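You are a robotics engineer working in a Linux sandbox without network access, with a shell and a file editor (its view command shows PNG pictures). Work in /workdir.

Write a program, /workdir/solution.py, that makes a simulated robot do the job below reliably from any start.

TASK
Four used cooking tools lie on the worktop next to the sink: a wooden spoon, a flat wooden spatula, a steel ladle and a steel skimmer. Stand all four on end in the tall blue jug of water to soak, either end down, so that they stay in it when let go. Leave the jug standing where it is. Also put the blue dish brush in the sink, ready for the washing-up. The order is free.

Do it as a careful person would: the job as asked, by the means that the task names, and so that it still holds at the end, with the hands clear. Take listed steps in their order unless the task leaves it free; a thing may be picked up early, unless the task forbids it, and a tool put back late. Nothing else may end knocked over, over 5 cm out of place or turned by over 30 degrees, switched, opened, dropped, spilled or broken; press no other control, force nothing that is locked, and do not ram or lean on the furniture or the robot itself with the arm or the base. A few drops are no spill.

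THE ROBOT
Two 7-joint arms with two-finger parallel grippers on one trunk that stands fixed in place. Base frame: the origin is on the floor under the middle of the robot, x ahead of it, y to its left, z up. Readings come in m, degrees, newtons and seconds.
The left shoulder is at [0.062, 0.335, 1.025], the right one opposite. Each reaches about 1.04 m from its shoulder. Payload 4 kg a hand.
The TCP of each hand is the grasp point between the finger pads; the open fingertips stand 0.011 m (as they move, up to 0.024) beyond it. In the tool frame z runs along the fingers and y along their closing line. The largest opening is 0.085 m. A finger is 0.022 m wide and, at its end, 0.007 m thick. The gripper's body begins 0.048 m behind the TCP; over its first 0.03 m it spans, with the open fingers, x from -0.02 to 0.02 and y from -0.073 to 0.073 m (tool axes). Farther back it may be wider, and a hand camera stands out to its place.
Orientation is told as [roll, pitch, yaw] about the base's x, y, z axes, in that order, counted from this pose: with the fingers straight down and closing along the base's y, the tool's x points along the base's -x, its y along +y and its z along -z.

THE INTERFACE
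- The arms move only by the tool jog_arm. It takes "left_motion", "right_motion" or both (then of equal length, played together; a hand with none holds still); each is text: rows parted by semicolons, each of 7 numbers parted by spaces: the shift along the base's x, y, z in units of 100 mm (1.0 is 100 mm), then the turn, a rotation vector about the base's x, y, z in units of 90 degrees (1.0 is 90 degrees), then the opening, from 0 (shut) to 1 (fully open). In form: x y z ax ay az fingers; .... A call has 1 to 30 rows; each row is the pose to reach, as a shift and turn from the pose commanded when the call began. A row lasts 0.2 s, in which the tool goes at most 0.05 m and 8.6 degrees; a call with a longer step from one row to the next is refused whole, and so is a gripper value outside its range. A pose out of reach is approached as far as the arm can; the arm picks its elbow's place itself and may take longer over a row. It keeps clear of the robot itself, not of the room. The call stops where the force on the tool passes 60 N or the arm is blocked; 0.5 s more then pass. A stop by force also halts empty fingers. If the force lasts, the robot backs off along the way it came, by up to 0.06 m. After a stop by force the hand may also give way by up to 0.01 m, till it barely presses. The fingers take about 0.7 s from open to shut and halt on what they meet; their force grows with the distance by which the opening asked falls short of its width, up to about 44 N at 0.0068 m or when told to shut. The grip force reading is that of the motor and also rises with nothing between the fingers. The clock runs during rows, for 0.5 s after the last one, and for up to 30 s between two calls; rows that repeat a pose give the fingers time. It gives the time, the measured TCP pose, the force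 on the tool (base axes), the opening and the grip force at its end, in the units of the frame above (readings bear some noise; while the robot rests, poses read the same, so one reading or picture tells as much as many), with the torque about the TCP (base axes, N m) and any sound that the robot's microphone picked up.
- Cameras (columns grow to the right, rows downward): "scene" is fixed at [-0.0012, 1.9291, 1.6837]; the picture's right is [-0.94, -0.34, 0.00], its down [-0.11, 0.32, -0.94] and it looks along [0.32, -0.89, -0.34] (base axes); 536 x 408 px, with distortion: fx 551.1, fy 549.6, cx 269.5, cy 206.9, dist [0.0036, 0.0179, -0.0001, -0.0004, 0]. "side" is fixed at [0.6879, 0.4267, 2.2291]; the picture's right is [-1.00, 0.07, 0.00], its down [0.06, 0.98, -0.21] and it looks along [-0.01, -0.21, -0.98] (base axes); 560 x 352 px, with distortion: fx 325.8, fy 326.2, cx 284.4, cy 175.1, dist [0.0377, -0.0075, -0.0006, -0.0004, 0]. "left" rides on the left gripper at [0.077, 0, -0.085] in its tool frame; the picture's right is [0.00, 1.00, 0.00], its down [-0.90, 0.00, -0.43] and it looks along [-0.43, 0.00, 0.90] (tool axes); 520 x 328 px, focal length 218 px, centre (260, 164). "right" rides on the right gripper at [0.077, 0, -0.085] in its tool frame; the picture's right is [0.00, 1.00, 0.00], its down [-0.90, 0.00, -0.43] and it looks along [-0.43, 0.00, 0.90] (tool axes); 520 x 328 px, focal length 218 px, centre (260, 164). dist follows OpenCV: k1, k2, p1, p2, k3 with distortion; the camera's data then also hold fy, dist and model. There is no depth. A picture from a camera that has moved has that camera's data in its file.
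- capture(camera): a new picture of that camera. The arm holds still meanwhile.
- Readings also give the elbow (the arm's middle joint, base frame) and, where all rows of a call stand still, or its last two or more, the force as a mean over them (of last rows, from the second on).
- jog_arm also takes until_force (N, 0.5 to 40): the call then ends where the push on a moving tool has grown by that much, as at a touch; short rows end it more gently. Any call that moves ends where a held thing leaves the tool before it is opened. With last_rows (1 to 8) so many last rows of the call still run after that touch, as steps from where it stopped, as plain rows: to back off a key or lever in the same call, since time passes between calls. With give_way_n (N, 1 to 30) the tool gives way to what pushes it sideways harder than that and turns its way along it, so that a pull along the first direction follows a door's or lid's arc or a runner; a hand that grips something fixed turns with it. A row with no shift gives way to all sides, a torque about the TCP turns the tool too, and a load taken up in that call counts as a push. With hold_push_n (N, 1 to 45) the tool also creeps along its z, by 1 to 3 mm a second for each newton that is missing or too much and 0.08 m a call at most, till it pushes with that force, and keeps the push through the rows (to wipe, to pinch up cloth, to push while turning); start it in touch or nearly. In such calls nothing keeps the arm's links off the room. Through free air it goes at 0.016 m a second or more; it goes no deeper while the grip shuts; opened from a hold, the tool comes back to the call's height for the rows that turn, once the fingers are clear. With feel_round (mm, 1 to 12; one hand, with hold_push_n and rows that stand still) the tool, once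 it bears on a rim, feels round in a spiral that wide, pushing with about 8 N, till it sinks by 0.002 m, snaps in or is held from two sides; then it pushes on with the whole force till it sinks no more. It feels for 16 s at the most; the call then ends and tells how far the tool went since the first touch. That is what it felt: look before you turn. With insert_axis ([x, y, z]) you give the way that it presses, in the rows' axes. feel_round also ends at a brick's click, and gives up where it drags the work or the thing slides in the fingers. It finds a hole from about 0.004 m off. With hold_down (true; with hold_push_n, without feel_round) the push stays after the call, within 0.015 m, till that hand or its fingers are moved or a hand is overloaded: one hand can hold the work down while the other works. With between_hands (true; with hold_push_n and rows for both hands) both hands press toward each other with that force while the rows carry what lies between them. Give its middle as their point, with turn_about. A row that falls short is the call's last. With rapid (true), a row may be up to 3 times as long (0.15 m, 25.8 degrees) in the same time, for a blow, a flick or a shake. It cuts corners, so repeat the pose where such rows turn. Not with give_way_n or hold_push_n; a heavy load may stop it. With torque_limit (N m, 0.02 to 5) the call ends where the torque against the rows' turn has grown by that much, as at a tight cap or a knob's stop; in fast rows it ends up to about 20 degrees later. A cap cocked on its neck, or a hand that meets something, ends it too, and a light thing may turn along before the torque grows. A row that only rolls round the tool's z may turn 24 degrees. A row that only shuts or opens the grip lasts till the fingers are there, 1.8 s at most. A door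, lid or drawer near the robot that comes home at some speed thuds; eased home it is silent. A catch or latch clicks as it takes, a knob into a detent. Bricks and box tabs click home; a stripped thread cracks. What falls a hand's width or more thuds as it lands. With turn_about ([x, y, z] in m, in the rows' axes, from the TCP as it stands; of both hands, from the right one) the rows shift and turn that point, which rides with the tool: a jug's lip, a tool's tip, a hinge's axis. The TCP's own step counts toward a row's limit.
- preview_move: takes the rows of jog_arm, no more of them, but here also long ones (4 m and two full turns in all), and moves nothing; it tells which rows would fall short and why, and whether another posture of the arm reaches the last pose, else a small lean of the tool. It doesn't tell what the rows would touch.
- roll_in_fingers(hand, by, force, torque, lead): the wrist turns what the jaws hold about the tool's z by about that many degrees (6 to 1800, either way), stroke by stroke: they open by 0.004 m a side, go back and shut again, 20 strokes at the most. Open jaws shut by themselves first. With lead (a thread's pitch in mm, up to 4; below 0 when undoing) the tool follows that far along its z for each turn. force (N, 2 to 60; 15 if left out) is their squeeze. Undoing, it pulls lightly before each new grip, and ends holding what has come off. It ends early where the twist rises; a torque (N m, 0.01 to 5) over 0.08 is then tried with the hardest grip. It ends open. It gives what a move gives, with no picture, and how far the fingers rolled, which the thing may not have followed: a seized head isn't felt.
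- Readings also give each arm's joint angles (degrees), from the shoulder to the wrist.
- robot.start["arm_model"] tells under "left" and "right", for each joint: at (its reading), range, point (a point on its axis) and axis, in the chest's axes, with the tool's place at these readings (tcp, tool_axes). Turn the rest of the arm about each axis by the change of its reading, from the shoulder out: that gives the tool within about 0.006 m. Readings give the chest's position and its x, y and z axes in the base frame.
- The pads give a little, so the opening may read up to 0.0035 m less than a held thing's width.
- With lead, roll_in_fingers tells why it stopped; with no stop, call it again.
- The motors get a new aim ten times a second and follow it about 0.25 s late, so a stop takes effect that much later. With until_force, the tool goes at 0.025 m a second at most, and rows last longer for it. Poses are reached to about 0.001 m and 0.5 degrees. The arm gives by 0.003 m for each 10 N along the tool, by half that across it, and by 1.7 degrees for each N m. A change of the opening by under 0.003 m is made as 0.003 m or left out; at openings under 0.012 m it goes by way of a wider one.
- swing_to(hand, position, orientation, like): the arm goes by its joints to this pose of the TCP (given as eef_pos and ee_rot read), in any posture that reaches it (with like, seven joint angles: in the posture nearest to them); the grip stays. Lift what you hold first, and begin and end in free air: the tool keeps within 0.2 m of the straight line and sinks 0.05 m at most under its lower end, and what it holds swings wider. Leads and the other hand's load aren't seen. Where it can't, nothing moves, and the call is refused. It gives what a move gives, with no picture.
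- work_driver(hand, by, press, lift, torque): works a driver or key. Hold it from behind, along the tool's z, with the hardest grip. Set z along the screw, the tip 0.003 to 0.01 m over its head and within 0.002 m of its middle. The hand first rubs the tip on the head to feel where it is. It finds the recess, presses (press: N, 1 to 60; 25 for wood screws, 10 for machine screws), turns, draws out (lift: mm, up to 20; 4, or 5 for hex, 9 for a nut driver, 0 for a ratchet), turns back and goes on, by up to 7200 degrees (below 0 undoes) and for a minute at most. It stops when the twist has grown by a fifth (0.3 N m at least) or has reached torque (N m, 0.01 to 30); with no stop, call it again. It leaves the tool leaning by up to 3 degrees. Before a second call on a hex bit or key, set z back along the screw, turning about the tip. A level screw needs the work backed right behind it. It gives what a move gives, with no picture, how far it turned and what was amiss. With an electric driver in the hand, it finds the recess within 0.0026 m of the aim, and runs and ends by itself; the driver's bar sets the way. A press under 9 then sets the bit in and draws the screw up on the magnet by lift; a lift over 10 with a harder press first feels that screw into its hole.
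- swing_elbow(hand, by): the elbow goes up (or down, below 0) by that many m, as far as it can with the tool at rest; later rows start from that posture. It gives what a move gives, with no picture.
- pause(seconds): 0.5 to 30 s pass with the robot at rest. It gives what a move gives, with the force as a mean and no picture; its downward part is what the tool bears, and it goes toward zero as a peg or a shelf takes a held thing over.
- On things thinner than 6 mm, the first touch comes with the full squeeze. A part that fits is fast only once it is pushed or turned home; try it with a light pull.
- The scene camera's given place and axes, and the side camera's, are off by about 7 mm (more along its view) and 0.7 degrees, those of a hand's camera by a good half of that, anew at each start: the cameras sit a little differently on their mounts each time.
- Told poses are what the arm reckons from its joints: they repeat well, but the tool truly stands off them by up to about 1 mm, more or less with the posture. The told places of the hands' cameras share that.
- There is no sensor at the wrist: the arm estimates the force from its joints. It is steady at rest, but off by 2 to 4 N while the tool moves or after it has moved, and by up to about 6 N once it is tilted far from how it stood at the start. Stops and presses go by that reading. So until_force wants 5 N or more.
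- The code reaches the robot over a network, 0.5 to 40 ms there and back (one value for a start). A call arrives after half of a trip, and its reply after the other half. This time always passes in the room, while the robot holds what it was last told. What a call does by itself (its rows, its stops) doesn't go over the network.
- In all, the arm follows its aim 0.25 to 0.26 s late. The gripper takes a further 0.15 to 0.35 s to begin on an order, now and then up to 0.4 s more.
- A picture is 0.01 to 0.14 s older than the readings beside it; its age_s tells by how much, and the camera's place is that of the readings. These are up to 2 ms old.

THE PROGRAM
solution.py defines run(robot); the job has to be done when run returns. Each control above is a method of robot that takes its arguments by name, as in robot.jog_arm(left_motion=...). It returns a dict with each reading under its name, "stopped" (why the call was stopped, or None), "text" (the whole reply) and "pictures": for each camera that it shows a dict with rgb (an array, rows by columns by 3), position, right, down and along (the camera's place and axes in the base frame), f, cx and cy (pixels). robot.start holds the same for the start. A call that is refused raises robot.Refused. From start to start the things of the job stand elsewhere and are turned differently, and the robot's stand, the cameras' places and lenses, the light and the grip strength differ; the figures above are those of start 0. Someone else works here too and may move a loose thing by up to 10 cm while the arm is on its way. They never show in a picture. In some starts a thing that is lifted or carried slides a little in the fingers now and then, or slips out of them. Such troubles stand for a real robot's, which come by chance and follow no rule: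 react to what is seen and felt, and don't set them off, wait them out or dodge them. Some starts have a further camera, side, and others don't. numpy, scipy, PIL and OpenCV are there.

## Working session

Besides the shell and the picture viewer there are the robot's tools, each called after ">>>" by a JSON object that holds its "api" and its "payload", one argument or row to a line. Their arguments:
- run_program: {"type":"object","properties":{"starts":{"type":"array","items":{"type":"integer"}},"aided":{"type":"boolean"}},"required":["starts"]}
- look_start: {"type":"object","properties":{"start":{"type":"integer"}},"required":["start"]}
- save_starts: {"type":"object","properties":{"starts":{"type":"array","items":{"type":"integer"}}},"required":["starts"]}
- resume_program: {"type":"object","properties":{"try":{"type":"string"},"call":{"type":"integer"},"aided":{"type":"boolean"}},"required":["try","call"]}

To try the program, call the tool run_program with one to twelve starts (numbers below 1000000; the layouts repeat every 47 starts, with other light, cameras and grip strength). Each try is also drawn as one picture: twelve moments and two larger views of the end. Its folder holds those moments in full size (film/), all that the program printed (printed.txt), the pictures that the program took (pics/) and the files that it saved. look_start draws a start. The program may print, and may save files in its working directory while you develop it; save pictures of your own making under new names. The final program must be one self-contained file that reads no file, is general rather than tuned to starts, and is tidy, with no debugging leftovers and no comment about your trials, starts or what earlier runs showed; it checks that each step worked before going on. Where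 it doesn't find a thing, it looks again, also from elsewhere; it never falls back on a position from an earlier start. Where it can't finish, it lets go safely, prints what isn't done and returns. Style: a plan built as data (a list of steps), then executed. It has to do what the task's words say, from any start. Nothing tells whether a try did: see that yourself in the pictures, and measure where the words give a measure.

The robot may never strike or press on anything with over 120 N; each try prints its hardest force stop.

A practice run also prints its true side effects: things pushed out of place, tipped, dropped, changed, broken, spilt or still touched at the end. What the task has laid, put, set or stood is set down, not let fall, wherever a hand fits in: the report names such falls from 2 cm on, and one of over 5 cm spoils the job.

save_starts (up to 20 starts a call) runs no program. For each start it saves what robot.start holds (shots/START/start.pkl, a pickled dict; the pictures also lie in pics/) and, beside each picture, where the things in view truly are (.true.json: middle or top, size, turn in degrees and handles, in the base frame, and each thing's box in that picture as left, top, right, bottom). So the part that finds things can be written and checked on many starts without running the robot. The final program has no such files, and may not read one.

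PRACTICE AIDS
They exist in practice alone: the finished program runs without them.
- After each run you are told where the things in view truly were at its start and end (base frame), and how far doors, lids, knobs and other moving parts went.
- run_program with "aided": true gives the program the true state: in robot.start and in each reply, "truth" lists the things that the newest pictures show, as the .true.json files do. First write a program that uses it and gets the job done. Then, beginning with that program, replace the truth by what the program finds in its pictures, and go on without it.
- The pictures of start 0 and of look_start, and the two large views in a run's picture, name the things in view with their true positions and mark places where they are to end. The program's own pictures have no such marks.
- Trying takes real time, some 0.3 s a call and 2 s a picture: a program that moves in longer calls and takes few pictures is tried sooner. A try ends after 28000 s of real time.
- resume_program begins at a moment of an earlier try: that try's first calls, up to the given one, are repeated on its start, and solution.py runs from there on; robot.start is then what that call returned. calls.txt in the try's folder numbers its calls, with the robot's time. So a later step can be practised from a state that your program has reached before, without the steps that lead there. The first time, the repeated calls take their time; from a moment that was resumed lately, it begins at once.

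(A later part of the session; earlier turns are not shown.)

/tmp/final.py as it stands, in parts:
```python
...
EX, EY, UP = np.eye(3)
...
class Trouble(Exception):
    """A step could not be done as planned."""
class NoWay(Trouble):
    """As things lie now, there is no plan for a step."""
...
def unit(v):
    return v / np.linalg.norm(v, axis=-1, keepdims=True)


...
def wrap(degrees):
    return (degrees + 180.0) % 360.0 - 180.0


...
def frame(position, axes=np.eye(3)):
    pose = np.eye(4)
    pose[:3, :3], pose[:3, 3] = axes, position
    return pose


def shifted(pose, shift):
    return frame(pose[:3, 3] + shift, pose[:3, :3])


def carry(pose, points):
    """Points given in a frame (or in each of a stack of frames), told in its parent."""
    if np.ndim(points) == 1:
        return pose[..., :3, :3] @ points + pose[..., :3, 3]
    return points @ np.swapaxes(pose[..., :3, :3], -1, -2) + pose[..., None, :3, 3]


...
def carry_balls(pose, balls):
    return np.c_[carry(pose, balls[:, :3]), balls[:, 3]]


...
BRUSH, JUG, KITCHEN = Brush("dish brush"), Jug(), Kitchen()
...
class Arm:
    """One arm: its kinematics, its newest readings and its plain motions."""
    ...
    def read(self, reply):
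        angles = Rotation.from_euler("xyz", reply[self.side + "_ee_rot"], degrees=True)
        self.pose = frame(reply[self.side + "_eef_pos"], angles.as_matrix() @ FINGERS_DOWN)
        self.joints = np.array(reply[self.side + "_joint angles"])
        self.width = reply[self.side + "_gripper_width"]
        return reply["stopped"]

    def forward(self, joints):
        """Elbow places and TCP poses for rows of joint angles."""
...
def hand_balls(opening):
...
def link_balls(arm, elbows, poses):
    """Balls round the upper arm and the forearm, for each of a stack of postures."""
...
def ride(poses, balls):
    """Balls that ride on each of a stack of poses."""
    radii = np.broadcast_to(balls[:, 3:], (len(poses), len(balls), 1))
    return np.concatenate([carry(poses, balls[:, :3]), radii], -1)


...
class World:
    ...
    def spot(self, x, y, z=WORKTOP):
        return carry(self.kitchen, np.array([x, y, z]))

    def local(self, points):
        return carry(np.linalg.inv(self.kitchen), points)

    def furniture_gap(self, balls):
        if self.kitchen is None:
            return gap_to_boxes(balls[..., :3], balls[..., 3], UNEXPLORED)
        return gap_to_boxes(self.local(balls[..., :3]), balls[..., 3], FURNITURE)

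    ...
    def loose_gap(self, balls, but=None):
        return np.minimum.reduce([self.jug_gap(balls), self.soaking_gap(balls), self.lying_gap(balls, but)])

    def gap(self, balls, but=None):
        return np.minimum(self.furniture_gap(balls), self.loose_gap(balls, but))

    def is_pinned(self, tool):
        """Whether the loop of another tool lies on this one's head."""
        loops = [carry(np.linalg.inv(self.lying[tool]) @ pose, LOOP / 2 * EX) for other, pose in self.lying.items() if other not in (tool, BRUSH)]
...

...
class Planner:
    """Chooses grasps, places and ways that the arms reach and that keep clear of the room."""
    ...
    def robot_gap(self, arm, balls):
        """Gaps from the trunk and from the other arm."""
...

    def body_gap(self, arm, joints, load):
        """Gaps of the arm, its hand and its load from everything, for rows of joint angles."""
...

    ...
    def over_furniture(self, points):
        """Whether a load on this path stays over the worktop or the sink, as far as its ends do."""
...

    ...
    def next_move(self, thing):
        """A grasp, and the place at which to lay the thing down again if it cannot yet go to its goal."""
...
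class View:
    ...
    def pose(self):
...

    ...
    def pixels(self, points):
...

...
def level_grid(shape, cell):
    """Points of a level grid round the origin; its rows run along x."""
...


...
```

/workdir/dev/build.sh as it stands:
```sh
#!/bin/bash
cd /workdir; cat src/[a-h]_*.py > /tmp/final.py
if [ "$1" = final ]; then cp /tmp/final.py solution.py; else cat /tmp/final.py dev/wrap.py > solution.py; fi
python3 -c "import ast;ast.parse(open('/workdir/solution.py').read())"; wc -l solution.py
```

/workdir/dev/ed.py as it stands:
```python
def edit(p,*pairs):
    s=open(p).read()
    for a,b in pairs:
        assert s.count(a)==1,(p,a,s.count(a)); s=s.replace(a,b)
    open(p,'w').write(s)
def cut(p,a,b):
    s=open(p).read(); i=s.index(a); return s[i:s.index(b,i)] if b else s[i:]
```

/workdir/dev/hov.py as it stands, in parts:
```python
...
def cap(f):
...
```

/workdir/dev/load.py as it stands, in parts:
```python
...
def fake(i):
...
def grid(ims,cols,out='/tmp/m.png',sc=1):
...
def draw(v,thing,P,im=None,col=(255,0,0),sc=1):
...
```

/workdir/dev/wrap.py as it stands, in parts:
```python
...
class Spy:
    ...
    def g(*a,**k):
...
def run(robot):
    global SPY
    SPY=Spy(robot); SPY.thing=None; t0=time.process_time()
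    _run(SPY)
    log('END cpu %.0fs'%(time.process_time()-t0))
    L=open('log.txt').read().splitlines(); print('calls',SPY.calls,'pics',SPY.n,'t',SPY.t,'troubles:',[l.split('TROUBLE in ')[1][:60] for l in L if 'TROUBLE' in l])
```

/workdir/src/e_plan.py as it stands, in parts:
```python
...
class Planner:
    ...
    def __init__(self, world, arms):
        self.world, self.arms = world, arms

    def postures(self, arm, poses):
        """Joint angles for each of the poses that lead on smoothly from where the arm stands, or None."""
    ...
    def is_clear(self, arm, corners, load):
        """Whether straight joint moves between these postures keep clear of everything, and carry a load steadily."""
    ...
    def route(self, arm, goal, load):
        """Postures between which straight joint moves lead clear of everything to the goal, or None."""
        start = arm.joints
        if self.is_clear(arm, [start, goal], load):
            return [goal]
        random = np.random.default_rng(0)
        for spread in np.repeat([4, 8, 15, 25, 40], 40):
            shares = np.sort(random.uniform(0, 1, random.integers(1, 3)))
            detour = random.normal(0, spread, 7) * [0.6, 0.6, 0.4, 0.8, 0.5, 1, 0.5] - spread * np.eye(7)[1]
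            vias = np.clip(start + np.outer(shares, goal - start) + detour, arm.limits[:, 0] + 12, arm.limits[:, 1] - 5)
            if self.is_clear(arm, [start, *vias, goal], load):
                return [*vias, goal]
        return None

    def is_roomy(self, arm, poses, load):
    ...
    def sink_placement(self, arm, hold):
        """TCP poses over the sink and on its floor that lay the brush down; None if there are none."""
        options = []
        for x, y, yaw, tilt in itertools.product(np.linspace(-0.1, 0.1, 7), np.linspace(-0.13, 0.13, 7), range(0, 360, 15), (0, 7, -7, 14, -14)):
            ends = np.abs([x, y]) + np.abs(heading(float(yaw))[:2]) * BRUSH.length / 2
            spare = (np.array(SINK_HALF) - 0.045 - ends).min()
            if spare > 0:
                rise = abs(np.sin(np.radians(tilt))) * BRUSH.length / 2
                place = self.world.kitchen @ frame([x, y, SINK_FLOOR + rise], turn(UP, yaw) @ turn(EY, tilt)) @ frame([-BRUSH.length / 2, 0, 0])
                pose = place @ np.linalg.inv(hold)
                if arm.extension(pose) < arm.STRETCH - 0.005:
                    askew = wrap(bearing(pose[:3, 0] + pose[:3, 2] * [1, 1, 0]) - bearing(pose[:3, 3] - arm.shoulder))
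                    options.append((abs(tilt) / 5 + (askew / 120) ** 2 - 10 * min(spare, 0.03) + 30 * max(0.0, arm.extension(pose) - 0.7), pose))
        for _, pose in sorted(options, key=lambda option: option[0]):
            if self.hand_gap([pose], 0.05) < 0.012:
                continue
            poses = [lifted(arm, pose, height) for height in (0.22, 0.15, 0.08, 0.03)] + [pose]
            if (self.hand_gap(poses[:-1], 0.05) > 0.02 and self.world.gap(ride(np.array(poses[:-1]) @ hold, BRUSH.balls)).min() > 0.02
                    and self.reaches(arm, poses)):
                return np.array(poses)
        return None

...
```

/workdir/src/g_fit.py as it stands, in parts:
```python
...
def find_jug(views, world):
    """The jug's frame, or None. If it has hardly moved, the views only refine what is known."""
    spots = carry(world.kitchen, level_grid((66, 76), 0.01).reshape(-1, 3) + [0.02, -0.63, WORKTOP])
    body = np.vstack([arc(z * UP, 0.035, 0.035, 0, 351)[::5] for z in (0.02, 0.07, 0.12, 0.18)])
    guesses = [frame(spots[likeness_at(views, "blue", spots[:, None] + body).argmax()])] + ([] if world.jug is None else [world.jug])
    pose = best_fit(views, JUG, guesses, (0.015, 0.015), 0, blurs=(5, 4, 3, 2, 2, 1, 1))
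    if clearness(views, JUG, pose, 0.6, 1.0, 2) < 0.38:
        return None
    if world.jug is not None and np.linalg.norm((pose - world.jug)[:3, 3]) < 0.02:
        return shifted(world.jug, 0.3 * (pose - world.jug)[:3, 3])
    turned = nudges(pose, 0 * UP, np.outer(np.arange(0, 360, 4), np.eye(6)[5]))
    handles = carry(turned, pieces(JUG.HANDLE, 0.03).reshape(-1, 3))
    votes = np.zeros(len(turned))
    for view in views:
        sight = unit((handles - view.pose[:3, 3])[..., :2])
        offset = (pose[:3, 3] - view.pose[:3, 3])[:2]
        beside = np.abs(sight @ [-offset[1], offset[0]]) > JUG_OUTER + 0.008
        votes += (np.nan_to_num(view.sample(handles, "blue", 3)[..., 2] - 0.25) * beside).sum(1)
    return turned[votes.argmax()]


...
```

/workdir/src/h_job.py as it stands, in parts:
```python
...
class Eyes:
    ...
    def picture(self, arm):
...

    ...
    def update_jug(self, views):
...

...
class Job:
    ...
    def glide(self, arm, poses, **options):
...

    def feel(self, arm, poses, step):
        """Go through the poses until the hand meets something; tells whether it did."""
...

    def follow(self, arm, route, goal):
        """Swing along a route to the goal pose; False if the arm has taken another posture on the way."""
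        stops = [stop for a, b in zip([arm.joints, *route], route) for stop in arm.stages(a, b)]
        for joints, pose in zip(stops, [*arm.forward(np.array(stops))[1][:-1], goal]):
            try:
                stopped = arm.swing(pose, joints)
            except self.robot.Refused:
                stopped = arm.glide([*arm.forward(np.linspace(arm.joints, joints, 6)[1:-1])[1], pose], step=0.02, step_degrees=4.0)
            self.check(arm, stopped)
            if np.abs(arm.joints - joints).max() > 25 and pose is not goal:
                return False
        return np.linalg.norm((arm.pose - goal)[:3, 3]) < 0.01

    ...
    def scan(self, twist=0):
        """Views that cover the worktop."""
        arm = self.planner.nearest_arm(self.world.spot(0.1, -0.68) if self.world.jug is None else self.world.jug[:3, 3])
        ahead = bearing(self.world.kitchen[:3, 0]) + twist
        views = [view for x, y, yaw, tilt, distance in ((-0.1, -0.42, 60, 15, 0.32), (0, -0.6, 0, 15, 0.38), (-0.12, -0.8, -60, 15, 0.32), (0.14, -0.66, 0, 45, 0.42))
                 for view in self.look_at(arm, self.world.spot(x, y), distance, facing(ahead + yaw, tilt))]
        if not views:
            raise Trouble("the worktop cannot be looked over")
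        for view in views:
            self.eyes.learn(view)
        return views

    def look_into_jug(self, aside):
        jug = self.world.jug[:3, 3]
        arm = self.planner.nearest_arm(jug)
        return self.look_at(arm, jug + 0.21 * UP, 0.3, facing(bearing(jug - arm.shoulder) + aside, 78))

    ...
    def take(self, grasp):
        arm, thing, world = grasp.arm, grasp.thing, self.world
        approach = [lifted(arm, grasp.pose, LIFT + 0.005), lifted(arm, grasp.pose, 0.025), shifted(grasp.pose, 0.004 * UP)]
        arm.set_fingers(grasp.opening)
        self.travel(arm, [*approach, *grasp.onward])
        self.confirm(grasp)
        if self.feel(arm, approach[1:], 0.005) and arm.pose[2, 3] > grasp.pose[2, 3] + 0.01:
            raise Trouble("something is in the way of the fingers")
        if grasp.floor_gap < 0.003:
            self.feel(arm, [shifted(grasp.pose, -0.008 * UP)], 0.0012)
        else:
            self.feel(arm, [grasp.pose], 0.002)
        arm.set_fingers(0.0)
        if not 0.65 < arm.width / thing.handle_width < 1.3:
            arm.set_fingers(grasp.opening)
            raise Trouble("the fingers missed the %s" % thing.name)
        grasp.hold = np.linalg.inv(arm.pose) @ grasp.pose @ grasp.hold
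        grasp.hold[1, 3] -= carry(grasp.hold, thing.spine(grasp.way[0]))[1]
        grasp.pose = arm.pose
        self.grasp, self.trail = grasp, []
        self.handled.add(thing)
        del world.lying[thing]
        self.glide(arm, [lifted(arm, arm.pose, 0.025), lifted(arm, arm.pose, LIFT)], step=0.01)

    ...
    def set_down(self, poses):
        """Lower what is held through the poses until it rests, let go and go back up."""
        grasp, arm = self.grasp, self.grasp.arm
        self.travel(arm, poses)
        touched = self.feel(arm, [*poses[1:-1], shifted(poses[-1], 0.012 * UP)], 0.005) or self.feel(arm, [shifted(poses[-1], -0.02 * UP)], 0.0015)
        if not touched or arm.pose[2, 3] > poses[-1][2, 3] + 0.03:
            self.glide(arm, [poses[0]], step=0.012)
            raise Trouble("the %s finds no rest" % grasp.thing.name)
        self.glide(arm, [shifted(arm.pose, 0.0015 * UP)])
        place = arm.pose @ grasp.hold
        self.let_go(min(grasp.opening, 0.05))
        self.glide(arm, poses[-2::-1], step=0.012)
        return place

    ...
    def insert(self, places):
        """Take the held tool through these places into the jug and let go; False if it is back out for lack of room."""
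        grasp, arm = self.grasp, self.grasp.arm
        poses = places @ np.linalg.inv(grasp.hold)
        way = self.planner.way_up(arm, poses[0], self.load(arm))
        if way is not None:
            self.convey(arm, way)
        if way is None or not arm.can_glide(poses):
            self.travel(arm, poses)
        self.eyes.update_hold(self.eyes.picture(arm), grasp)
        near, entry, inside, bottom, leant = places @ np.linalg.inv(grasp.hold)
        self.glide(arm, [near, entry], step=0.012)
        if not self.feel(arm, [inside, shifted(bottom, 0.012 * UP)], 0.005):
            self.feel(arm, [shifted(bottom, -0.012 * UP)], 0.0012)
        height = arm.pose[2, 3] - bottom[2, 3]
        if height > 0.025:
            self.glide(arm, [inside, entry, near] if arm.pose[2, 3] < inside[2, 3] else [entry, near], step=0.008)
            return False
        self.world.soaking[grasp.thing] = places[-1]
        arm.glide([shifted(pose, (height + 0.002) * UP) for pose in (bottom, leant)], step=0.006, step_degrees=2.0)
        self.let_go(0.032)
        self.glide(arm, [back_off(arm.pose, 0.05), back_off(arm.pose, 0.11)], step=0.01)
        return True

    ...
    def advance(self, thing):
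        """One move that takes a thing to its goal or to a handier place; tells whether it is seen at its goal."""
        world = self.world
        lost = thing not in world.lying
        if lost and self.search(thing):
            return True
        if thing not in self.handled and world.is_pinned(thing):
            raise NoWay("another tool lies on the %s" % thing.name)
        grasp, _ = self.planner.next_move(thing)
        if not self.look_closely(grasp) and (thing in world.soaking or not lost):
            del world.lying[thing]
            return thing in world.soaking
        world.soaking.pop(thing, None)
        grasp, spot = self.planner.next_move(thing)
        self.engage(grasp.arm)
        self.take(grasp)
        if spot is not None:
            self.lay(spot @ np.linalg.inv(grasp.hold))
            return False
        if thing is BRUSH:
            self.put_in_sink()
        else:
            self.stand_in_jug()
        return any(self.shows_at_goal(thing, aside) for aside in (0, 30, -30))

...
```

View /tmp/m.png

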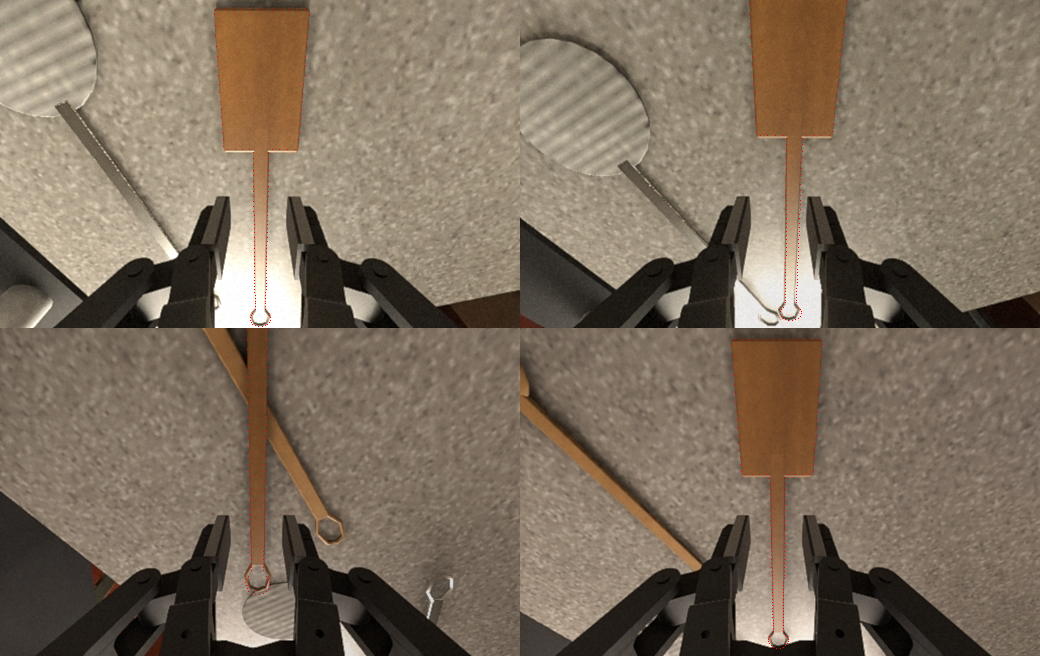

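```bash
cd /workdir && cat > /tmp/t.py <<'EOF'
exec(open('/workdir/dev/hov.py').read())
for s,c,a,b in ((3,10,[38,62,0,28,26,58,-55],[-31,48,-13,58,-33,68,76]),(7,14,[-20,58,3,29,8,77,-33],[-52,28,19,86,8,55,-56]),(8,10,[11,59,-1,30,-18,67,42],[-21,45,0,59,-4,46,8])):
    v,w,th=cap(glob.glob('/workdir/runs/013_start%d/cap_%03d*'%(s,c))[0]); r=fake(s); arms=[Arm(r,'left'),Arm(r,'right')]
    for x in arms: x.pose,x.width=v.r['poses'][x.side]; x.joints=v.r['joints'][x.side]
    P=Planner(w,arms); g,_=P.next_move(BRUSH); del w.lying[BRUSH]; arm=g.arm; arm.width=0.018; load=carry_balls(g.hold,BRUSH.balls)
    path=np.linspace(a,b,9); el,ps=arm.forward(path); up=ps[:,2,:3]
    print(s,g.way,'sway',(np.linalg.norm(up-up[0],axis=1)+np.linalg.norm(up-up[-1],axis=1)-np.linalg.norm(up[-1]-up[0])).max().round(2),P.over_furniture(ps[:,:3,3]))
    print(w.local(ps[:,:3,3]).T); print('body',P.body_gap(arm,path,load))
    L=ride(ps,load); H=ride(ps,hand_balls(0.018)); print('load furn',w.furniture_gap(L),'\nload loose',w.loose_gap(L),'\nhand',w.gap(H),'\nrobot',P.robot_gap(arm,link_balls(arm,el,ps)))
EOF
python3 /tmp/t.py
```

```text
3 (0.165, -1, 40, -8, 0) sway 0.67 True
[[ 0.035  0.052  0.057  0.053  0.041  0.026  0.007 -0.012 -0.033]
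 [-0.498 -0.41  -0.328 -0.254 -0.186 -0.126 -0.07  -0.018  0.031]
 [ 0.986  0.964  0.947  0.938  0.936  0.941  0.952  0.97   0.994]]
body [ 0.044 -0.025 -0.028 -0.049 -0.022  0.011 -0.025 -0.007  0.027]
load furn [ 0.044  0.004 -0.028 -0.049 -0.022  0.011  0.035  0.061  0.101] 
load loose [ 0.048 -0.025  0.014  0.066  0.101  0.151  0.195  0.222  0.242] 
hand [ 0.087  0.068  0.054  0.045  0.048  0.023 -0.025 -0.007  0.027] 
robot [0.189 0.205 0.221 0.237 0.25  0.263 0.274 0.283 0.29 ]
7 (0.14, 1, 20, 0, 0) sway 0.05 True
[[ 0.171  0.175  0.17   0.155  0.13   0.095  0.051  0.    -0.057]
 [-0.513 -0.44  -0.365 -0.291 -0.22  -0.152 -0.091 -0.038  0.006]
 [ 0.971  0.976  0.981  0.984  0.987  0.988  0.988  0.987  0.983]]
body [ 0.03  -0.001  0.017  0.044  0.026  0.013  0.008 -0.022  0.029]
load furn [0.032 0.038 0.043 0.044 0.026 0.013 0.054 0.078 0.091] 
load loose [ 0.05  -0.001  0.017  0.069  0.112  0.102  0.103  0.118  0.144] 
hand [ 0.03   0.051  0.051  0.073  0.065  0.042  0.008 -0.022  0.029] 
robot [0.272 0.278 0.285 0.291 0.29  0.288 0.285 0.282 0.277]
8 (0.14, 1, 30, 0, 0) sway 0.03 True
[[ 0.063  0.077  0.085  0.087  0.083  0.073  0.057  0.035  0.009]
 [-0.414 -0.349 -0.283 -0.217 -0.152 -0.088 -0.026  0.033  0.09 ]
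 [ 0.98   0.979  0.978  0.978  0.978  0.978  0.978  0.978  0.979]]
body [ 0.042  0.021  0.021  0.037  0.037  0.003 -0.032 -0.018  0.022]
load furn [0.042 0.042 0.041 0.037 0.037 0.003 0.018 0.04  0.07 ] 
load loose [0.063 0.021 0.021 0.079 0.148 0.188 0.23  0.272 0.313] 
hand [ 0.086  0.085  0.085  0.084  0.061  0.01  -0.032 -0.018  0.022] 
robot [0.239 0.245 0.251 0.257 0.262 0.266 0.27  0.274 0.276]
```

```bash
cd /workdir && tail -32 runs/013_start12/log.txt | cut -c1-150; cat > /tmp/t.py <<'EOF'
exec(open('/workdir/dev/hov.py').read())
for f in sorted(glob.glob('/workdir/runs/013_start12/cap_*.pkl')):
    v,w,th=cap(f)
    if w.kitchen is None: continue
    p=v.pixels(w.spot(0.318,-0.72,1.2)); 
    if 0<p[0]<520 and 0<p[1]<328: print(f[26:],p.round(),v.truth.get('small copper pan',{}).get('centre'),w.local(v.arm.pose[:3,3]))
EOF
python3 /tmp/t.py
```

```text
 149   359 p33    lying spoon search [-0.  1. -1.] yaw0 tilt91 c0.48 0.6s
 149   359 p33    move spoon left [0.21 1.   0.   0.   0.  ] relay to [-0.181 -0.695  0.905] 1.3s
 152   365 p34    still True [-0.  1. -1.] yaw0 tilt91
 154   370 p34    felt [-0. -1.  8.] [0.8, -2.7, -0.1]
 156   374 p34    taken w 0.0119 60.0
 159   380 p34    felt [ 0.  0. 20.] [-1.3, -2.6, 0.2]
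 162   384 p34  advance spoon False
 162   384 p34    move spoon right [0.21 1.   0.   0.   0.  ]  0.2s
 165   394 p35     (truth: wooden spoon [0.669, 0.077, 0.904] -> [0.584, -0.045, 0.904] 0.0 91 )
 165   394 p35    lying spoon search [-4.  2. -1.] yaw0 tilt91 c0.51 0.6s
 165   394 p35    move spoon right [0.21 1.   0.   0.   0.  ]  0.2s
 168   398 p36    still True [-4.  2. -1.] yaw0 tilt91
 170   403 p36    felt [ 0. -0.  6.] [0.5, 1.0, -0.2]
 172   407 p36    taken w 0.0119 59.3
 175   412 p37    hold [-7.  1. -6.] yaw-66 tilt179 -> [-2.  1. -6.] yaw-66 tilt179
 175   412 p37    jug [-3.  -2.1  2. ] c0.62
 175   412 p37    insertion az50 lean17 risk2.6 1.4s
 179   418 p38    hold [-2.  0. -5.] yaw15 tilt179 -> [-2.  0. -5.] yaw15 tilt179
 180   421 p38     stop jog_arm stopped in row 12 (right hand): the held thing left the tool; the commanded pose is now th
 180   421 p38  TROUBLE in advance the wooden spoon slipped out of the fingers
 181   423 p38  SEARCH spoon
 190   439 p42    jug [-3.  -2.2  2. ] c0.60
 190   439 p42    lying spoon search None  1.7s
 192   445 p43    soaking spoon [  1.  14. -14.] yaw-29 tilt163 az59
 192   445 p43    soaking spoon [  2. -17.  -6.] yaw-28 tilt163 az58
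 192   445 p43    soaking spoon [ 1. 16. -1.] yaw49 tilt163 az161
 192   445 p43    soaking spoon [ -4. -20.   1.] yaw49 tilt163 az161
 192   445 p43    soaking spatula [ 0.  3. -0.] yaw-1 tilt160 az24
 192   445 p43    soaking ladle [ 1. -5.  0.] yaw-54 tilt158 az90
 192   445 p43    soaking skimmer [-1. -1.  4.] yaw31 tilt158 az-45
 192   445 p43  advance spoon True
 193   450 p43  END cpu 50s
cap_020_stand_spatula.pkl [424.  78.] [1.085, -0.23, 1.318] [-0.083 -0.526  1.15 ]
cap_021_via_spatula.pkl [301. 187.] [1.085, -0.23, 1.318] [ 0.03  -0.692  1.346]
cap_022_check_spatula.pkl [310.  41.] [1.085, -0.23, 1.318] [-0.015 -0.699  1.163]
cap_025_stand_ladle.pkl [156.  80.] [1.085, -0.23, 1.318] [-0.075 -0.795  1.16 ]
cap_026_via_ladle.pkl [336. 200.] [1.085, -0.23, 1.318] [ 0.04  -0.699  1.348]
cap_027_check_ladle.pkl [311.  40.] [1.085, -0.23, 1.318] [-0.016 -0.698  1.163]
cap_030_stand_skimmer.pkl [506.  89.] [1.085, -0.23, 1.318] [-0.115 -0.656  1.161]
cap_031_via_skimmer.pkl [269. 186.] [1.085, -0.23, 1.318] [ 0.03  -0.677  1.349]
cap_032_check_skimmer.pkl [310.  39.] [1.085, -0.23, 1.318] [-0.016 -0.699  1.162]
cap_037_stand_spoon.pkl [424.  75.] [1.085, -0.23, 1.318] [-0.12  -0.526  1.148]
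cap_038_via_spoon.pkl [337. 195.] [1.085, -0.23, 1.318] [ 0.037 -0.7    1.343]
cap_043_check_spoon.pkl [311.  40.] [1.085, -0.23, 1.318] [-0.015 -0.699  1.162]
```

```bash
cd /workdir && for d in runs/01[234]_*; do grep -A1 "truth:" $d/log.txt | grep -B1 -E "still|lying [a-z]+  " | grep truth | sed "s|^|${d:5} |" | cut -c1-130; done; grep -B12 "copper" runs/013_start0/log.txt | cut -c1-120
```

```text
012_start0   25    66 p10     (truth: dish brush [0.838, 0.209, 0.92] -> [0.756, 0.167, 0.92] -107.0 4 )
012_start1   24    63 p10     (truth: dish brush [0.882, -0.035, 0.92] -> [0.85, -0.085, 0.92] -175.0 4 )
013_start8   61   143 p18     (truth: dish brush [0.809, 0.104, 0.92] -> [0.79, 0.03, 0.92] -53.0 0 )
 165   394 p41    move skimmer right [0.22 1.   0.   0.   0.  ]  0.3s
 168   401 p42    lying skimmer search [-0. -2.  0.] yaw0 tilt90 c0.44 1.5s
 168   401 p42    move skimmer right [0.22 1.   0.   0.   0.  ]  0.3s
 171   406 p43    still True [-0. -2.  0.] yaw0 tilt90
 173   411 p43    felt [ 0. -0.  6.] [2.0, -0.8, -0.7]
 175   415 p43    taken w 0.0118 44.0
 178   420 p44    hold [-0. -0.  0.] yaw54 tilt180 -> [ 0. -0.  0.] yaw54 tilt180
 178   420 p44    jug [ 0.  -0.8 -3. ] c0.62
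 178   420 p44    insertion az-86 lean12 risk5.0 0.5s
 182   425 p45    hold [ 1. -1.  0.] yaw-15 tilt173 -> [ 0. -1.  0.] yaw-15 tilt173
 186   441 p45    felt [-1. -0. 14.] [0.0, 0.4, -0.9]
 189   447 p45    inserted True [ -8.  76. -88.  78. -15. -70.  79.]
 192   452 p46     (truth: small copper pan [1.088, -0.08, 1.318] -> [1.101, -0.08, 1.318] -82.0 0 )
```

```bash
cd /workdir && cat > /tmp/e.py <<'EOF'
exec(open('dev/ed.py').read())
edit('src/e_plan.py',
('''        self.world, self.arms = world, arms
''','''        self.world, self.arms = world, arms
        self.random = np.random.default_rng(0)
'''),
('''        random = np.random.default_rng(0)
        for spread in np.repeat([4, 8, 15, 25, 40], 40):
            shares = np.sort(random.uniform(0, 1, random.integers(1, 3)))
            detour = random.normal(0, spread, 7) * [0.6, 0.6, 0.4, 0.8, 0.5, 1, 0.5] - spread * np.eye(7)[1]
            vias = np.clip(start + np.outer(shares, goal - start) + detour, arm.limits[:, 0] + 12, arm.limits[:, 1] - 5)
            if self.is_clear(arm, [start, *vias, goal], load):
                return [*vias, goal]
        return None
''','''        for spread, detour in itertools.product(np.repeat([0.1, 0.2, 0.4, 0.6, 1.0], 50), (self.shifted_vias, self.bent_vias)):
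            vias = detour(arm, goal, np.sort(self.random.uniform(0, 1, self.random.integers(1, 4))), spread)
            if self.is_clear(arm, [start, *vias, goal], load):
                return [*vias, goal]
        return None

    def bent_vias(self, arm, goal, shares, spread):
        """Postures at these shares of the way to the goal, with the joints bent aside at random."""
        bend = 40 * spread * (self.random.normal(size=7) * [0.6, 0.6, 0.4, 0.8, 0.5, 1, 0.5] - np.eye(7)[1])
        return np.clip(arm.joints + np.outer(shares, goal - arm.joints) + bend, arm.limits[:, 0] + 12, arm.limits[:, 1] - 5)

    def shifted_vias(self, arm, goal, shares, spread):
        """Postures at these shares of the way to the goal, with the hand kept steady and drawn up and in at random."""
        vias = arm.joints + np.outer(shares, goal - arm.joints)
        ups = arm.forward(np.array([arm.joints, goal]))[1][:, 2, :3]
        pull, rise, aside = 0.12 * spread * (self.random.normal(size=3) + [1.5, 0.7, 0])
        for via, pose, share in zip(vias, arm.forward(vias)[1], shares):
            inward = unit((arm.shoulder - pose[:3, 3]) * [1, 1, 0])
            steadying = Rotation.from_rotvec(np.cross(ups[0] + share * (ups[1] - ups[0]), pose[2, :3])).as_matrix()
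            options, _ = arm.postures(frame(pose[:3, 3] + pull * inward + rise * UP + aside * np.cross(UP, inward), pose[:3, :3] @ steadying))
            via[:] = min(options, key=lambda option: np.linalg.norm(option - via), default=via)
        return vias
'''),
('(askew / 120) ** 2 - 10 * min(spare, 0.03)','(askew / 120) ** 2 + 2 * y - 10 * min(spare, 0.03)'))
edit('src/h_job.py',
('''    def follow(self, arm, route, goal):''','''    def lower(self, arm, poses, slack):
        """Go down through the poses, going on twice after a stop; tells whether the hand gets within this slack of the last."""
        for _ in range(3):
            self.feel(arm, [pose for pose in poses[:-1] if pose[2, 3] < arm.pose[2, 3]] + [poses[-1]], 0.005)
            if arm.pose[2, 3] < poses[-1][2, 3] + slack:
                return True
        return False

    def follow(self, arm, route, goal):'''),
('if self.feel(arm, approach[1:], 0.005) and arm.pose[2, 3] > grasp.pose[2, 3] + 0.01:','if not self.lower(arm, approach[1:], 0.006):'),
('''        touched = self.feel(arm, [*poses[1:-1], shifted(poses[-1], 0.012 * UP)], 0.005) or self.feel(arm, [shifted(poses[-1], -0.02 * UP)], 0.0015)
        if not touched or arm.pose[2, 3] > poses[-1][2, 3] + 0.03:
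            self.glide(arm, [poses[0]], step=0.012)
            raise Trouble("the %s finds no rest" % grasp.thing.name)
''','''        if not self.lower(arm, [*poses[1:-1], shifted(poses[-1], 0.012 * UP)], 0.018):
            self.glide(arm, [poses[0]], step=0.012)
            raise Trouble("something is in the way of the %s" % grasp.thing.name)
        self.feel(arm, [shifted(poses[-1], -0.032 * UP)], 0.0015)
'''),
('''        if not self.feel(arm, [inside, shifted(bottom, 0.012 * UP)], 0.005):
            self.feel(arm, [shifted(bottom, -0.012 * UP)], 0.0012)
        height = arm.pose[2, 3] - bottom[2, 3]
        if height > 0.025:
            self.glide(arm, [inside, entry, near] if arm.pose[2, 3] < inside[2, 3] else [entry, near], step=0.008)
            return False
''','''        if not self.lower(arm, [inside, shifted(bottom, 0.012 * UP)], 0.013):
            self.glide(arm, [inside, entry, near] if arm.pose[2, 3] < inside[2, 3] else [entry, near], step=0.008)
            return False
        self.eyes.picture(arm)
        self.feel(arm, [shifted(bottom, -0.012 * UP)], 0.0012)
        height = arm.pose[2, 3] - bottom[2, 3]
'''),
('''        if thing not in self.handled and world.is_pinned(thing):''','''        if thing is not BRUSH and not any(self.eyes.update_jug(look()) for look in (self.look_into_jug, self.scan)):
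            raise Trouble("the jug is not to be seen")
        if thing not in self.handled and world.is_pinned(thing):'''),
('def look_into_jug(self, aside):','def look_into_jug(self, aside=0):'))
edit('src/g_fit.py',('''    spots = carry(world.kitchen, level_grid((66, 76), 0.01)''','''    if not views:
        return None
    spots = carry(world.kitchen, level_grid((66, 76), 0.01)'''))
EOF
python3 /tmp/e.py; dev/build.sh; cat > /tmp/t.py <<'EOF'
exec(open('/workdir/dev/hov.py').read())
for s,c,a,b in ((3,10,[38,62,0,28,26,58,-55],[-31,48,-13,58,-33,68,76]),(7,14,[-20,58,3,29,8,77,-33],[-52,28,19,86,8,55,-56]),(8,10,[11,59,-1,30,-18,67,42],[-21,45,0,59,-4,46,8])):
    v,w,th=cap(glob.glob('/workdir/runs/013_start%d/cap_%03d*'%(s,c))[0]); r=fake(s); arms=[Arm(r,'left'),Arm(r,'right')]
    for x in arms: x.pose,x.width=v.r['poses'][x.side]; x.joints=v.r['joints'][x.side]
    P=Planner(w,arms); g,_=P.next_move(BRUSH); del w.lying[BRUSH]; arm=g.arm; arm.width=0.018; load=carry_balls(g.hold,BRUSH.balls)
    arm.joints=np.array(a,float); out=[]
    for goal in (np.array(b,float),P.postures(arm,P.sink_placement(arm,g.hold))[0]):
      for k in range(4):
        t=time.time(); rt=P.route(arm,goal,load); out.append((rt and len(rt),round(time.time()-t,1)))
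    print(s,out)
EOF
python3 /tmp/t.py; grep -h -A1 " hold " runs/013_*/log.txt | grep " jug " | awk '{print ($5=="None")}' | sort | uniq -c
```

```text
1815 solution.py
3 [(4, 0.8), (4, 0.6), (4, 0.9), (4, 0.7), (4, 0.9), (4, 0.7), (4, 0.7), (4, 0.7)]
7 [(3, 0.7), (3, 0.7), (4, 0.8), (4, 0.6), (3, 0.0), (2, 0.0), (3, 0.0), (3, 0.0)]
8 [(4, 0.9), (3, 1.1), (3, 1.1), (3, 0.8), (1, 0.0), (1, 0.0), (1, 0.0), (1, 0.0)]
     53 0
      6 1
```

```bash
cd /workdir && cat > /tmp/e.py <<'EOF'
exec(open('dev/ed.py').read())
a='''        if thing is not BRUSH and not any(self.eyes.update_jug(look()) for look in (self.look_into_jug, self.scan)):
            raise Trouble("the jug is not to be seen")
'''
b='''        if thing not in self.handled and world.is_pinned(thing):
            raise NoWay("another tool lies on the %s" % thing.name)
'''
edit('src/h_job.py',(a+b,b+a))
edit('dev/wrap.py',("[l.split('TROUBLE in ')[1][:60] for l in L if 'TROUBLE' in l])","dict(__import__('collections').Counter(l.split('TROUBLE in ')[1].replace('advance ','').replace('the ','').replace('wooden ','')[:34] for l in L if 'TROUBLE' in l)))"))
EOF
python3 /tmp/e.py; dev/build.sh
```

```text
1815 solution.py
```

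>>> {"api": "run_program", "payload": {
  "starts": [11,8,15,16,18,19,20,21,22,23],
  "aided": true
}}

```text
start 11: the program ran to its end; ended at 406 s after 175 calls; force stops 0; side effects: none; picture: runs/015_start11/film.png
truly, at the start (base frame, m): wooden spoon middle [0.562, -0.381, 0.904], turned -45.0 degrees; enamel jug middle [0.657, -0.777, 0.995], turned 129.0 degrees; wooden spatula middle [0.445, -0.342, 0.904], turned -45.0 degrees; ladle middle [0.302, -0.653, 0.913], turned 113.0 degrees; skimmer middle [0.261, -0.555, 0.902], turned -45.0 degrees; dish brush middle [0.632, -0.582, 0.92], turned -118.0 degrees; sink bowl inside top [0.924, -0.16, 0.73], turned -135.0 degrees
truly, at the end (base frame, m): wooden spoon middle [0.685, -0.799, 1.051], turned -53.0 degrees; enamel jug middle [0.656, -0.779, 0.995], turned 129.0 degrees; wooden spatula middle [0.698, -0.789, 1.054], turned -80.0 degrees; ladle middle [0.683, -0.772, 1.053], turned -35.0 degrees; skimmer middle [0.674, -0.772, 1.062], turned 132.0 degrees; dish brush middle [0.854, -0.215, 0.75], turned 165.0 degrees; sink bowl inside top [0.924, -0.16, 0.73], turned -135.0 degrees
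truly, parts that move: tap lever turns from 0 (shut) to 40 (open) degrees: -0 at the start, -0 to -0 on the way, -0 at the end; tap spout turns from 0 (shut) to 60 (open) degrees: 0 at the start, 0 to 0 on the way, 0 at the end; right sink unit sink cupboard door turns from 0 (shut) to 94 (open) degrees: 0 at the start, 0 to 0 on the way, 0 at the end
calls 175 pics 40 t 406.4 troubles: {}

start 8: the program ran to its end; ended at 509 s after 232 calls; force stops 0; side effects: none; picture: runs/015_start8/film.png
truly, at the start (base frame, m): wooden spoon middle [0.667, 0.078, 0.904], turned 0.0 degrees; enamel jug middle [0.95, -0.34, 0.995], turned 5.0 degrees; wooden spatula middle [0.557, 0.023, 0.904], turned 0.0 degrees; ladle middle [0.675, -0.299, 0.913], turned 158.0 degrees; skimmer middle [0.577, -0.258, 0.902], turned 0.0 degrees; dish brush middle [0.829, 0.086, 0.92], turned -49.0 degrees; sink bowl inside top [0.767, 0.49, 0.73], turned -90.0 degrees
truly, at the end (base frame, m): wooden spoon middle [0.924, -0.317, 1.049], turned -38.0 degrees; enamel jug middle [0.951, -0.339, 0.995], turned 2.0 degrees; wooden spatula middle [0.951, -0.351, 1.055], turned -110.0 degrees; ladle middle [0.934, -0.362, 1.052], turned -127.0 degrees; skimmer middle [0.949, -0.325, 1.062], turned -99.0 degrees; dish brush middle [0.752, 0.407, 0.75], turned 31.0 degrees; sink bowl inside top [0.767, 0.49, 0.73], turned -90.0 degrees
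truly, parts that move: tap lever turns from 0 (shut) to 40 (open) degrees: -0 at the start, -0 to -0 on the way, -0 at the end; tap spout turns from 0 (shut) to 60 (open) degrees: 0 at the start, 0 to 0 on the way, 0 at the end
calls 232 pics 52 t 508.5 troubles: {'skimmer slipped out of fingers': 1}

start 15: the program ran to its end; ended at 416 s after 189 calls; force stops 0; side effects: none; picture: runs/015_start15/film.png
truly, at the start (base frame, m): wooden spoon middle [0.667, 0.028, 0.904], turned 0.0 degrees; enamel jug middle [0.912, -0.378, 0.995], turned 164.0 degrees; wooden spatula middle [0.557, -0.027, 0.904], turned 0.0 degrees; ladle middle [0.675, -0.349, 0.913], turned 158.0 degrees; skimmer middle [0.577, -0.308, 0.902], turned 0.0 degrees; dish brush middle [0.825, 0.049, 0.92], turned -141.0 degrees; sink bowl inside top [0.767, 0.44, 0.73], turned -90.0 degrees
truly, at the end (base frame, m): wooden spoon middle [0.942, -0.375, 1.052], turned -20.0 degrees; enamel jug middle [0.914, -0.374, 0.995], turned 161.0 degrees; wooden spatula middle [0.969, -0.38, 1.06], turned -91.0 degrees; ladle middle [0.959, -0.393, 1.052], turned -149.0 degrees; skimmer middle [0.924, -0.358, 1.06], turned 28.0 degrees; dish brush middle [0.762, 0.358, 0.75], turned -153.0 degrees; sink bowl inside top [0.767, 0.44, 0.73], turned -90.0 degrees
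truly, parts that move: tap lever turns from 0 (shut) to 40 (open) degrees: -0 at the start, -0 to -0 on the way, -0 at the end; tap spout turns from 0 (shut) to 60 (open) degrees: 0 at the start, 0 to 0 on the way, 0 at the end
calls 189 pics 46 t 415.8 troubles: {'skimmer slipped out of fingers': 1}

start 16: the program ran to its end; ended at 434 s after 186 calls; force stops 0; side effects: none; picture: runs/015_start16/film.png
truly, at the start (base frame, m): wooden spoon middle [0.717, -0.022, 0.904], turned 0.0 degrees; enamel jug middle [0.962, -0.318, 0.995], turned -54.0 degrees; wooden spatula middle [0.607, -0.077, 0.904], turned 0.0 degrees; ladle middle [0.725, -0.399, 0.913], turned 158.0 degrees; skimmer middle [0.627, -0.358, 0.902], turned 0.0 degrees; dish brush middle [0.929, -0.058, 0.92], turned 105.0 degrees; sink bowl inside top [0.817, 0.39, 0.73], turned -90.0 degrees
truly, at the end (base frame, m): wooden spoon middle [0.955, -0.299, 1.054], turned -114.0 degrees; enamel jug middle [0.962, -0.318, 0.995], turned -53.0 degrees; wooden spatula middle [0.976, -0.308, 1.058], turned -101.0 degrees; ladle middle [0.971, -0.29, 1.051], turned -62.0 degrees; skimmer middle [0.949, -0.324, 1.062], turned -120.0 degrees; dish brush middle [0.82, 0.396, 0.75], turned -132.0 degrees; sink bowl inside top [0.817, 0.39, 0.73], turned -90.0 degrees
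truly, parts that move: tap lever turns from 0 (shut) to 40 (open) degrees: -0 at the start, -0 to -0 on the way, -0 at the end; tap spout turns from 0 (shut) to 60 (open) degrees: 0 at the start, 0 to 0 on the way, 0 at the end
calls 186 pics 42 t 433.8 troubles: {}

start 18: the program ran to its end; ended at 382 s after 167 calls; force stops 0; side effects: none; picture: runs/015_start18/film.png
truly, at the start (base frame, m): wooden spoon middle [0.667, 0.028, 0.904], turned 0.0 degrees; enamel jug middle [0.909, -0.344, 0.995], turned 132.0 degrees; wooden spatula middle [0.557, -0.027, 0.904], turned 0.0 degrees; ladle middle [0.675, -0.349, 0.913], turned 158.0 degrees; skimmer middle [0.577, -0.308, 0.902], turned 0.0 degrees; dish brush middle [0.925, -0.06, 0.92], turned -6.0 degrees; sink bowl inside top [0.767, 0.44, 0.73], turned -90.0 degrees
truly, at the end (base frame, m): wooden spoon middle [0.933, -0.354, 1.052], turned -39.0 degrees; enamel jug middle [0.909, -0.344, 0.995], turned 132.0 degrees; wooden spatula middle [0.951, -0.364, 1.053], turned -102.0 degrees; ladle middle [0.94, -0.34, 1.052], turned -50.0 degrees; skimmer middle [0.926, -0.336, 1.062], turned -37.0 degrees; dish brush middle [0.762, 0.447, 0.75], turned 61.0 degrees; sink bowl inside top [0.767, 0.44, 0.73], turned -90.0 degrees
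truly, parts that move: tap lever turns from 0 (shut) to 40 (open) degrees: -0 at the start, -0 to -0 on the way, -0 at the end; tap spout turns from 0 (shut) to 60 (open) degrees: 0 at the start, 0 to 0 on the way, 0 at the end
calls 167 pics 39 t 382.5 troubles: {}

start 19: the program ran to its end; ended at 439 s after 191 calls; force stops 0; side effects: none; picture: runs/015_start19/film.png
truly, at the start (base frame, m): wooden spoon middle [0.717, 0.078, 0.904], turned 0.0 degrees; enamel jug middle [0.956, -0.185, 0.995], turned -1.0 degrees; wooden spatula middle [0.607, 0.023, 0.904], turned 0.0 degrees; ladle middle [0.725, -0.299, 0.913], turned 158.0 degrees; skimmer middle [0.627, -0.258, 0.902], turned 0.0 degrees; dish brush middle [0.896, 0.083, 0.92], turned -81.0 degrees; sink bowl inside top [0.817, 0.49, 0.73], turned -90.0 degrees
truly, at the end (base frame, m): wooden spoon middle [0.922, -0.171, 1.05], turned 12.0 degrees; enamel jug middle [0.956, -0.185, 0.995], turned -1.0 degrees; wooden spatula middle [0.957, -0.184, 1.053], turned -102.0 degrees; ladle middle [0.945, -0.161, 1.053], turned -41.0 degrees; skimmer middle [0.922, -0.158, 1.063], turned -32.0 degrees; dish brush middle [0.841, 0.441, 0.75], turned 22.0 degrees; sink bowl inside top [0.817, 0.49, 0.73], turned -90.0 degrees
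truly, parts that move: tap lever turns from 0 (shut) to 40 (open) degrees: -0 at the start, -0 to -0 on the way, -0 at the end; tap spout turns from 0 (shut) to 60 (open) degrees: 0 at the start, 0 to 0 on the way, 0 at the end; sink unit cupboard door turns from 0 (shut) to 94 (open) degrees: 0 at the start, 0 to 0 on the way, 0 at the end
calls 191 pics 43 t 439.4 troubles: {}

start 20: the program ran to its end; ended at 476 s after 212 calls; force stops 0; side effects: none; picture: runs/015_start20/film.png
truly, at the start (base frame, m): wooden spoon middle [0.667, 0.078, 0.904], turned 0.0 degrees; enamel jug middle [0.922, -0.2, 0.995], turned -79.0 degrees; wooden spatula middle [0.557, 0.023, 0.904], turned 0.0 degrees; ladle middle [0.675, -0.299, 0.913], turned 158.0 degrees; skimmer middle [0.577, -0.258, 0.902], turned 0.0 degrees; dish brush middle [0.803, 0.133, 0.921], turned -116.0 degrees; sink bowl inside top [0.767, 0.49, 0.73], turned -90.0 degrees
truly, at the end (base frame, m): wooden spoon middle [0.919, -0.154, 1.05], turned -69.0 degrees; enamel jug middle [0.922, -0.201, 0.995], turned -77.0 degrees; wooden spatula middle [0.945, -0.175, 1.056], turned -80.0 degrees; ladle middle [0.937, -0.191, 1.051], turned -128.0 degrees; skimmer middle [0.928, -0.189, 1.066], turned -151.0 degrees; dish brush middle [0.767, 0.45, 0.75], turned -51.0 degrees; sink bowl inside top [0.767, 0.49, 0.73], turned -90.0 degrees
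truly, parts that move: tap lever turns from 0 (shut) to 40 (open) degrees: -0 at the start, -0 to -0 on the way, -0 at the end; tap spout turns from 0 (shut) to 60 (open) degrees: 0 at the start, 0 to 0 on the way, 0 at the end
calls 212 pics 49 t 475.8 troubles: {'skimmer slipped out of fingers': 1}

start 21: the program ran to its end; ended at 480 s after 214 calls; force stops 0; side effects: none; picture: runs/015_start21/film.png
truly, at the start (base frame, m): wooden spoon middle [0.717, 0.028, 0.904], turned 0.0 degrees; enamel jug middle [0.986, -0.076, 0.995], turned -4.0 degrees; wooden spatula middle [0.607, -0.027, 0.904], turned 0.0 degrees; ladle middle [0.725, -0.349, 0.913], turned 158.0 degrees; skimmer middle [0.627, -0.308, 0.902], turned 0.0 degrees; dish brush middle [0.827, 0.024, 0.92], turned -70.0 degrees; sink bowl inside top [0.817, 0.44, 0.73], turned -90.0 degrees
truly, at the end (base frame, m): wooden spoon middle [0.952, -0.094, 1.049], turned -149.0 degrees; enamel jug middle [0.986, -0.076, 0.995], turned -4.0 degrees; wooden spatula middle [0.985, -0.082, 1.054], turned -72.0 degrees; ladle middle [0.972, -0.096, 1.052], turned -112.0 degrees; skimmer middle [0.973, -0.088, 1.066], turned -133.0 degrees; dish brush middle [0.781, 0.408, 0.75], turned 45.0 degrees; sink bowl inside top [0.817, 0.44, 0.73], turned -90.0 degrees
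truly, parts that move: tap lever turns from 0 (shut) to 40 (open) degrees: -0 at the start, -0 to -0 on the way, -0 at the end; tap spout turns from 0 (shut) to 60 (open) degrees: 0 at the start, 0 to 0 on the way, 0 at the end; sink unit cupboard door turns from 0 (shut) to 94 (open) degrees: 0 at the start, 0 to 0 on the way, 0 at the end
calls 214 pics 49 t 479.8 troubles: {'spatula slipped out of fingers': 1}

start 22: the program ran to its end; ended at 414 s after 185 calls; force stops 0; side effects: none; picture: runs/015_start22/film.png
truly, at the start (base frame, m): wooden spoon middle [0.667, 0.028, 0.904], turned 0.0 degrees; enamel jug middle [0.935, -0.391, 0.995], turned 74.0 degrees; wooden spatula middle [0.557, -0.027, 0.904], turned 0.0 degrees; ladle middle [0.675, -0.349, 0.913], turned 158.0 degrees; skimmer middle [0.577, -0.308, 0.902], turned 0.0 degrees; dish brush middle [0.955, -0.165, 0.92], turned -74.0 degrees; sink bowl inside top [0.767, 0.44, 0.73], turned -90.0 degrees
truly, at the end (base frame, m): wooden spoon middle [0.928, -0.419, 1.055], turned -105.0 degrees; enamel jug middle [0.935, -0.391, 0.995], turned 74.0 degrees; wooden spatula middle [0.952, -0.428, 1.055], turned -116.0 degrees; ladle middle [0.936, -0.436, 1.052], turned -125.0 degrees; skimmer middle [0.941, -0.392, 1.062], turned -79.0 degrees; dish brush middle [0.73, 0.4, 0.75], turned 45.0 degrees; sink bowl inside top [0.767, 0.44, 0.73], turned -90.0 degrees
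truly, parts that move: tap lever turns from 0 (shut) to 40 (open) degrees: -0 at the start, -0 to -0 on the way, -0 at the end; tap spout turns from 0 (shut) to 60 (open) degrees: 0 at the start, 0 to 0 on the way, 0 at the end
calls 185 pics 42 t 414.2 troubles: {}

start 23: the program ran to its end; ended at 525 s after 241 calls; force stops 0; side effects: none; picture: runs/015_start23/film.png
truly, at the start (base frame, m): wooden spoon middle [0.717, 0.078, 0.904], turned 0.0 degrees; enamel jug middle [0.942, -0.266, 0.995], turned 165.0 degrees; wooden spatula middle [0.607, 0.023, 0.904], turned 0.0 degrees; ladle middle [0.725, -0.299, 0.913], turned 158.0 degrees; skimmer middle [0.627, -0.258, 0.902], turned 0.0 degrees; dish brush middle [0.923, -0.032, 0.92], turned 164.0 degrees; sink bowl inside top [0.817, 0.49, 0.73], turned -90.0 degrees
truly, at the end (base frame, m): wooden spoon middle [0.968, -0.273, 1.058], turned -62.0 degrees; enamel jug middle [0.942, -0.266, 0.995], turned 165.0 degrees; wooden spatula middle [0.977, -0.279, 1.056], turned -132.0 degrees; ladle middle [0.991, -0.274, 1.051], turned -92.0 degrees; skimmer middle [0.963, -0.245, 1.063], turned -57.0 degrees; dish brush middle [0.827, 0.493, 0.75], turned -120.0 degrees; sink bowl inside top [0.817, 0.49, 0.73], turned -90.0 degrees
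truly, parts that move: tap lever turns from 0 (shut) to 40 (open) degrees: -0 at the start, -0 to -0 on the way, -0 at the end; tap spout turns from 0 (shut) to 60 (open) degrees: 0 at the start, 0 to 0 on the way, 0 at the end
calls 241 pics 57 t 525.4 troubles: {'spatula slipped out of fingers': 1, 'there is no way to take spatula': 1, 'lay spoon slipped out of fingers': 1, 'spoon slipped out of fingers': 1}
```

```bash
cd /workdir && cat > /tmp/t.py <<'EOF'
exec(open('/workdir/dev/hov.py').read())
ims=[]; rng=np.random.default_rng(0); T=[];Fa=[]
for f in sorted(glob.glob('/workdir/runs/015_*/cap_*via*.pkl')):
    v,w,th=cap(f)
    if v.arm.pose[2,3]>1.2: continue
    im=v.rgb.copy(); im[v.hidden]=im[v.hidden]*0.6+40
    draw(v,JUG,w.jug,im); ims.append(im)
print(len(ims)); grid(ims[:24:4]+ims[3:24:8],3,sc=0.7)
EOF
python3 /tmp/t.py; grep -hE "REFUSED|cannot glide|no way up|route None|inserted False|logerr|still False|stop " runs/015_*/log.txt | cut -c17-110 | sort | uniq -c | sort -rn | head -20; grep -hE "truth:" runs/015_*/log.txt | grep -E "jug|pan|sponge|brush" | cut -c1-130
```

```text
40
      1    stop swing_to stopped (left hand): the held thing left the tool; the commanded pose is now 
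      1    stop jog_arm stopped in row 6 (right hand): the held thing left the tool; the commanded pos
      1    stop jog_arm stopped in row 5 (right hand): the held thing left the tool; the commanded pos
      1    stop jog_arm stopped in row 19 (right hand): the held thing left the tool; the commanded po
      1    stop jog_arm stopped in row 14 (right hand): the held thing left the tool; the commanded po
      1    stop jog_arm stopped in row 1 (right hand): the held thing left the tool; the commanded pos
 159   350 p39     (truth: enamel jug [0.912, -0.378, 0.995] -> [0.913, -0.373, 0.995] 160.0 0 )
  38    94 p11     (truth: dish brush [0.955, -0.165, 0.92] -> [0.786, -0.135, 0.92] -55.0 0 )
```

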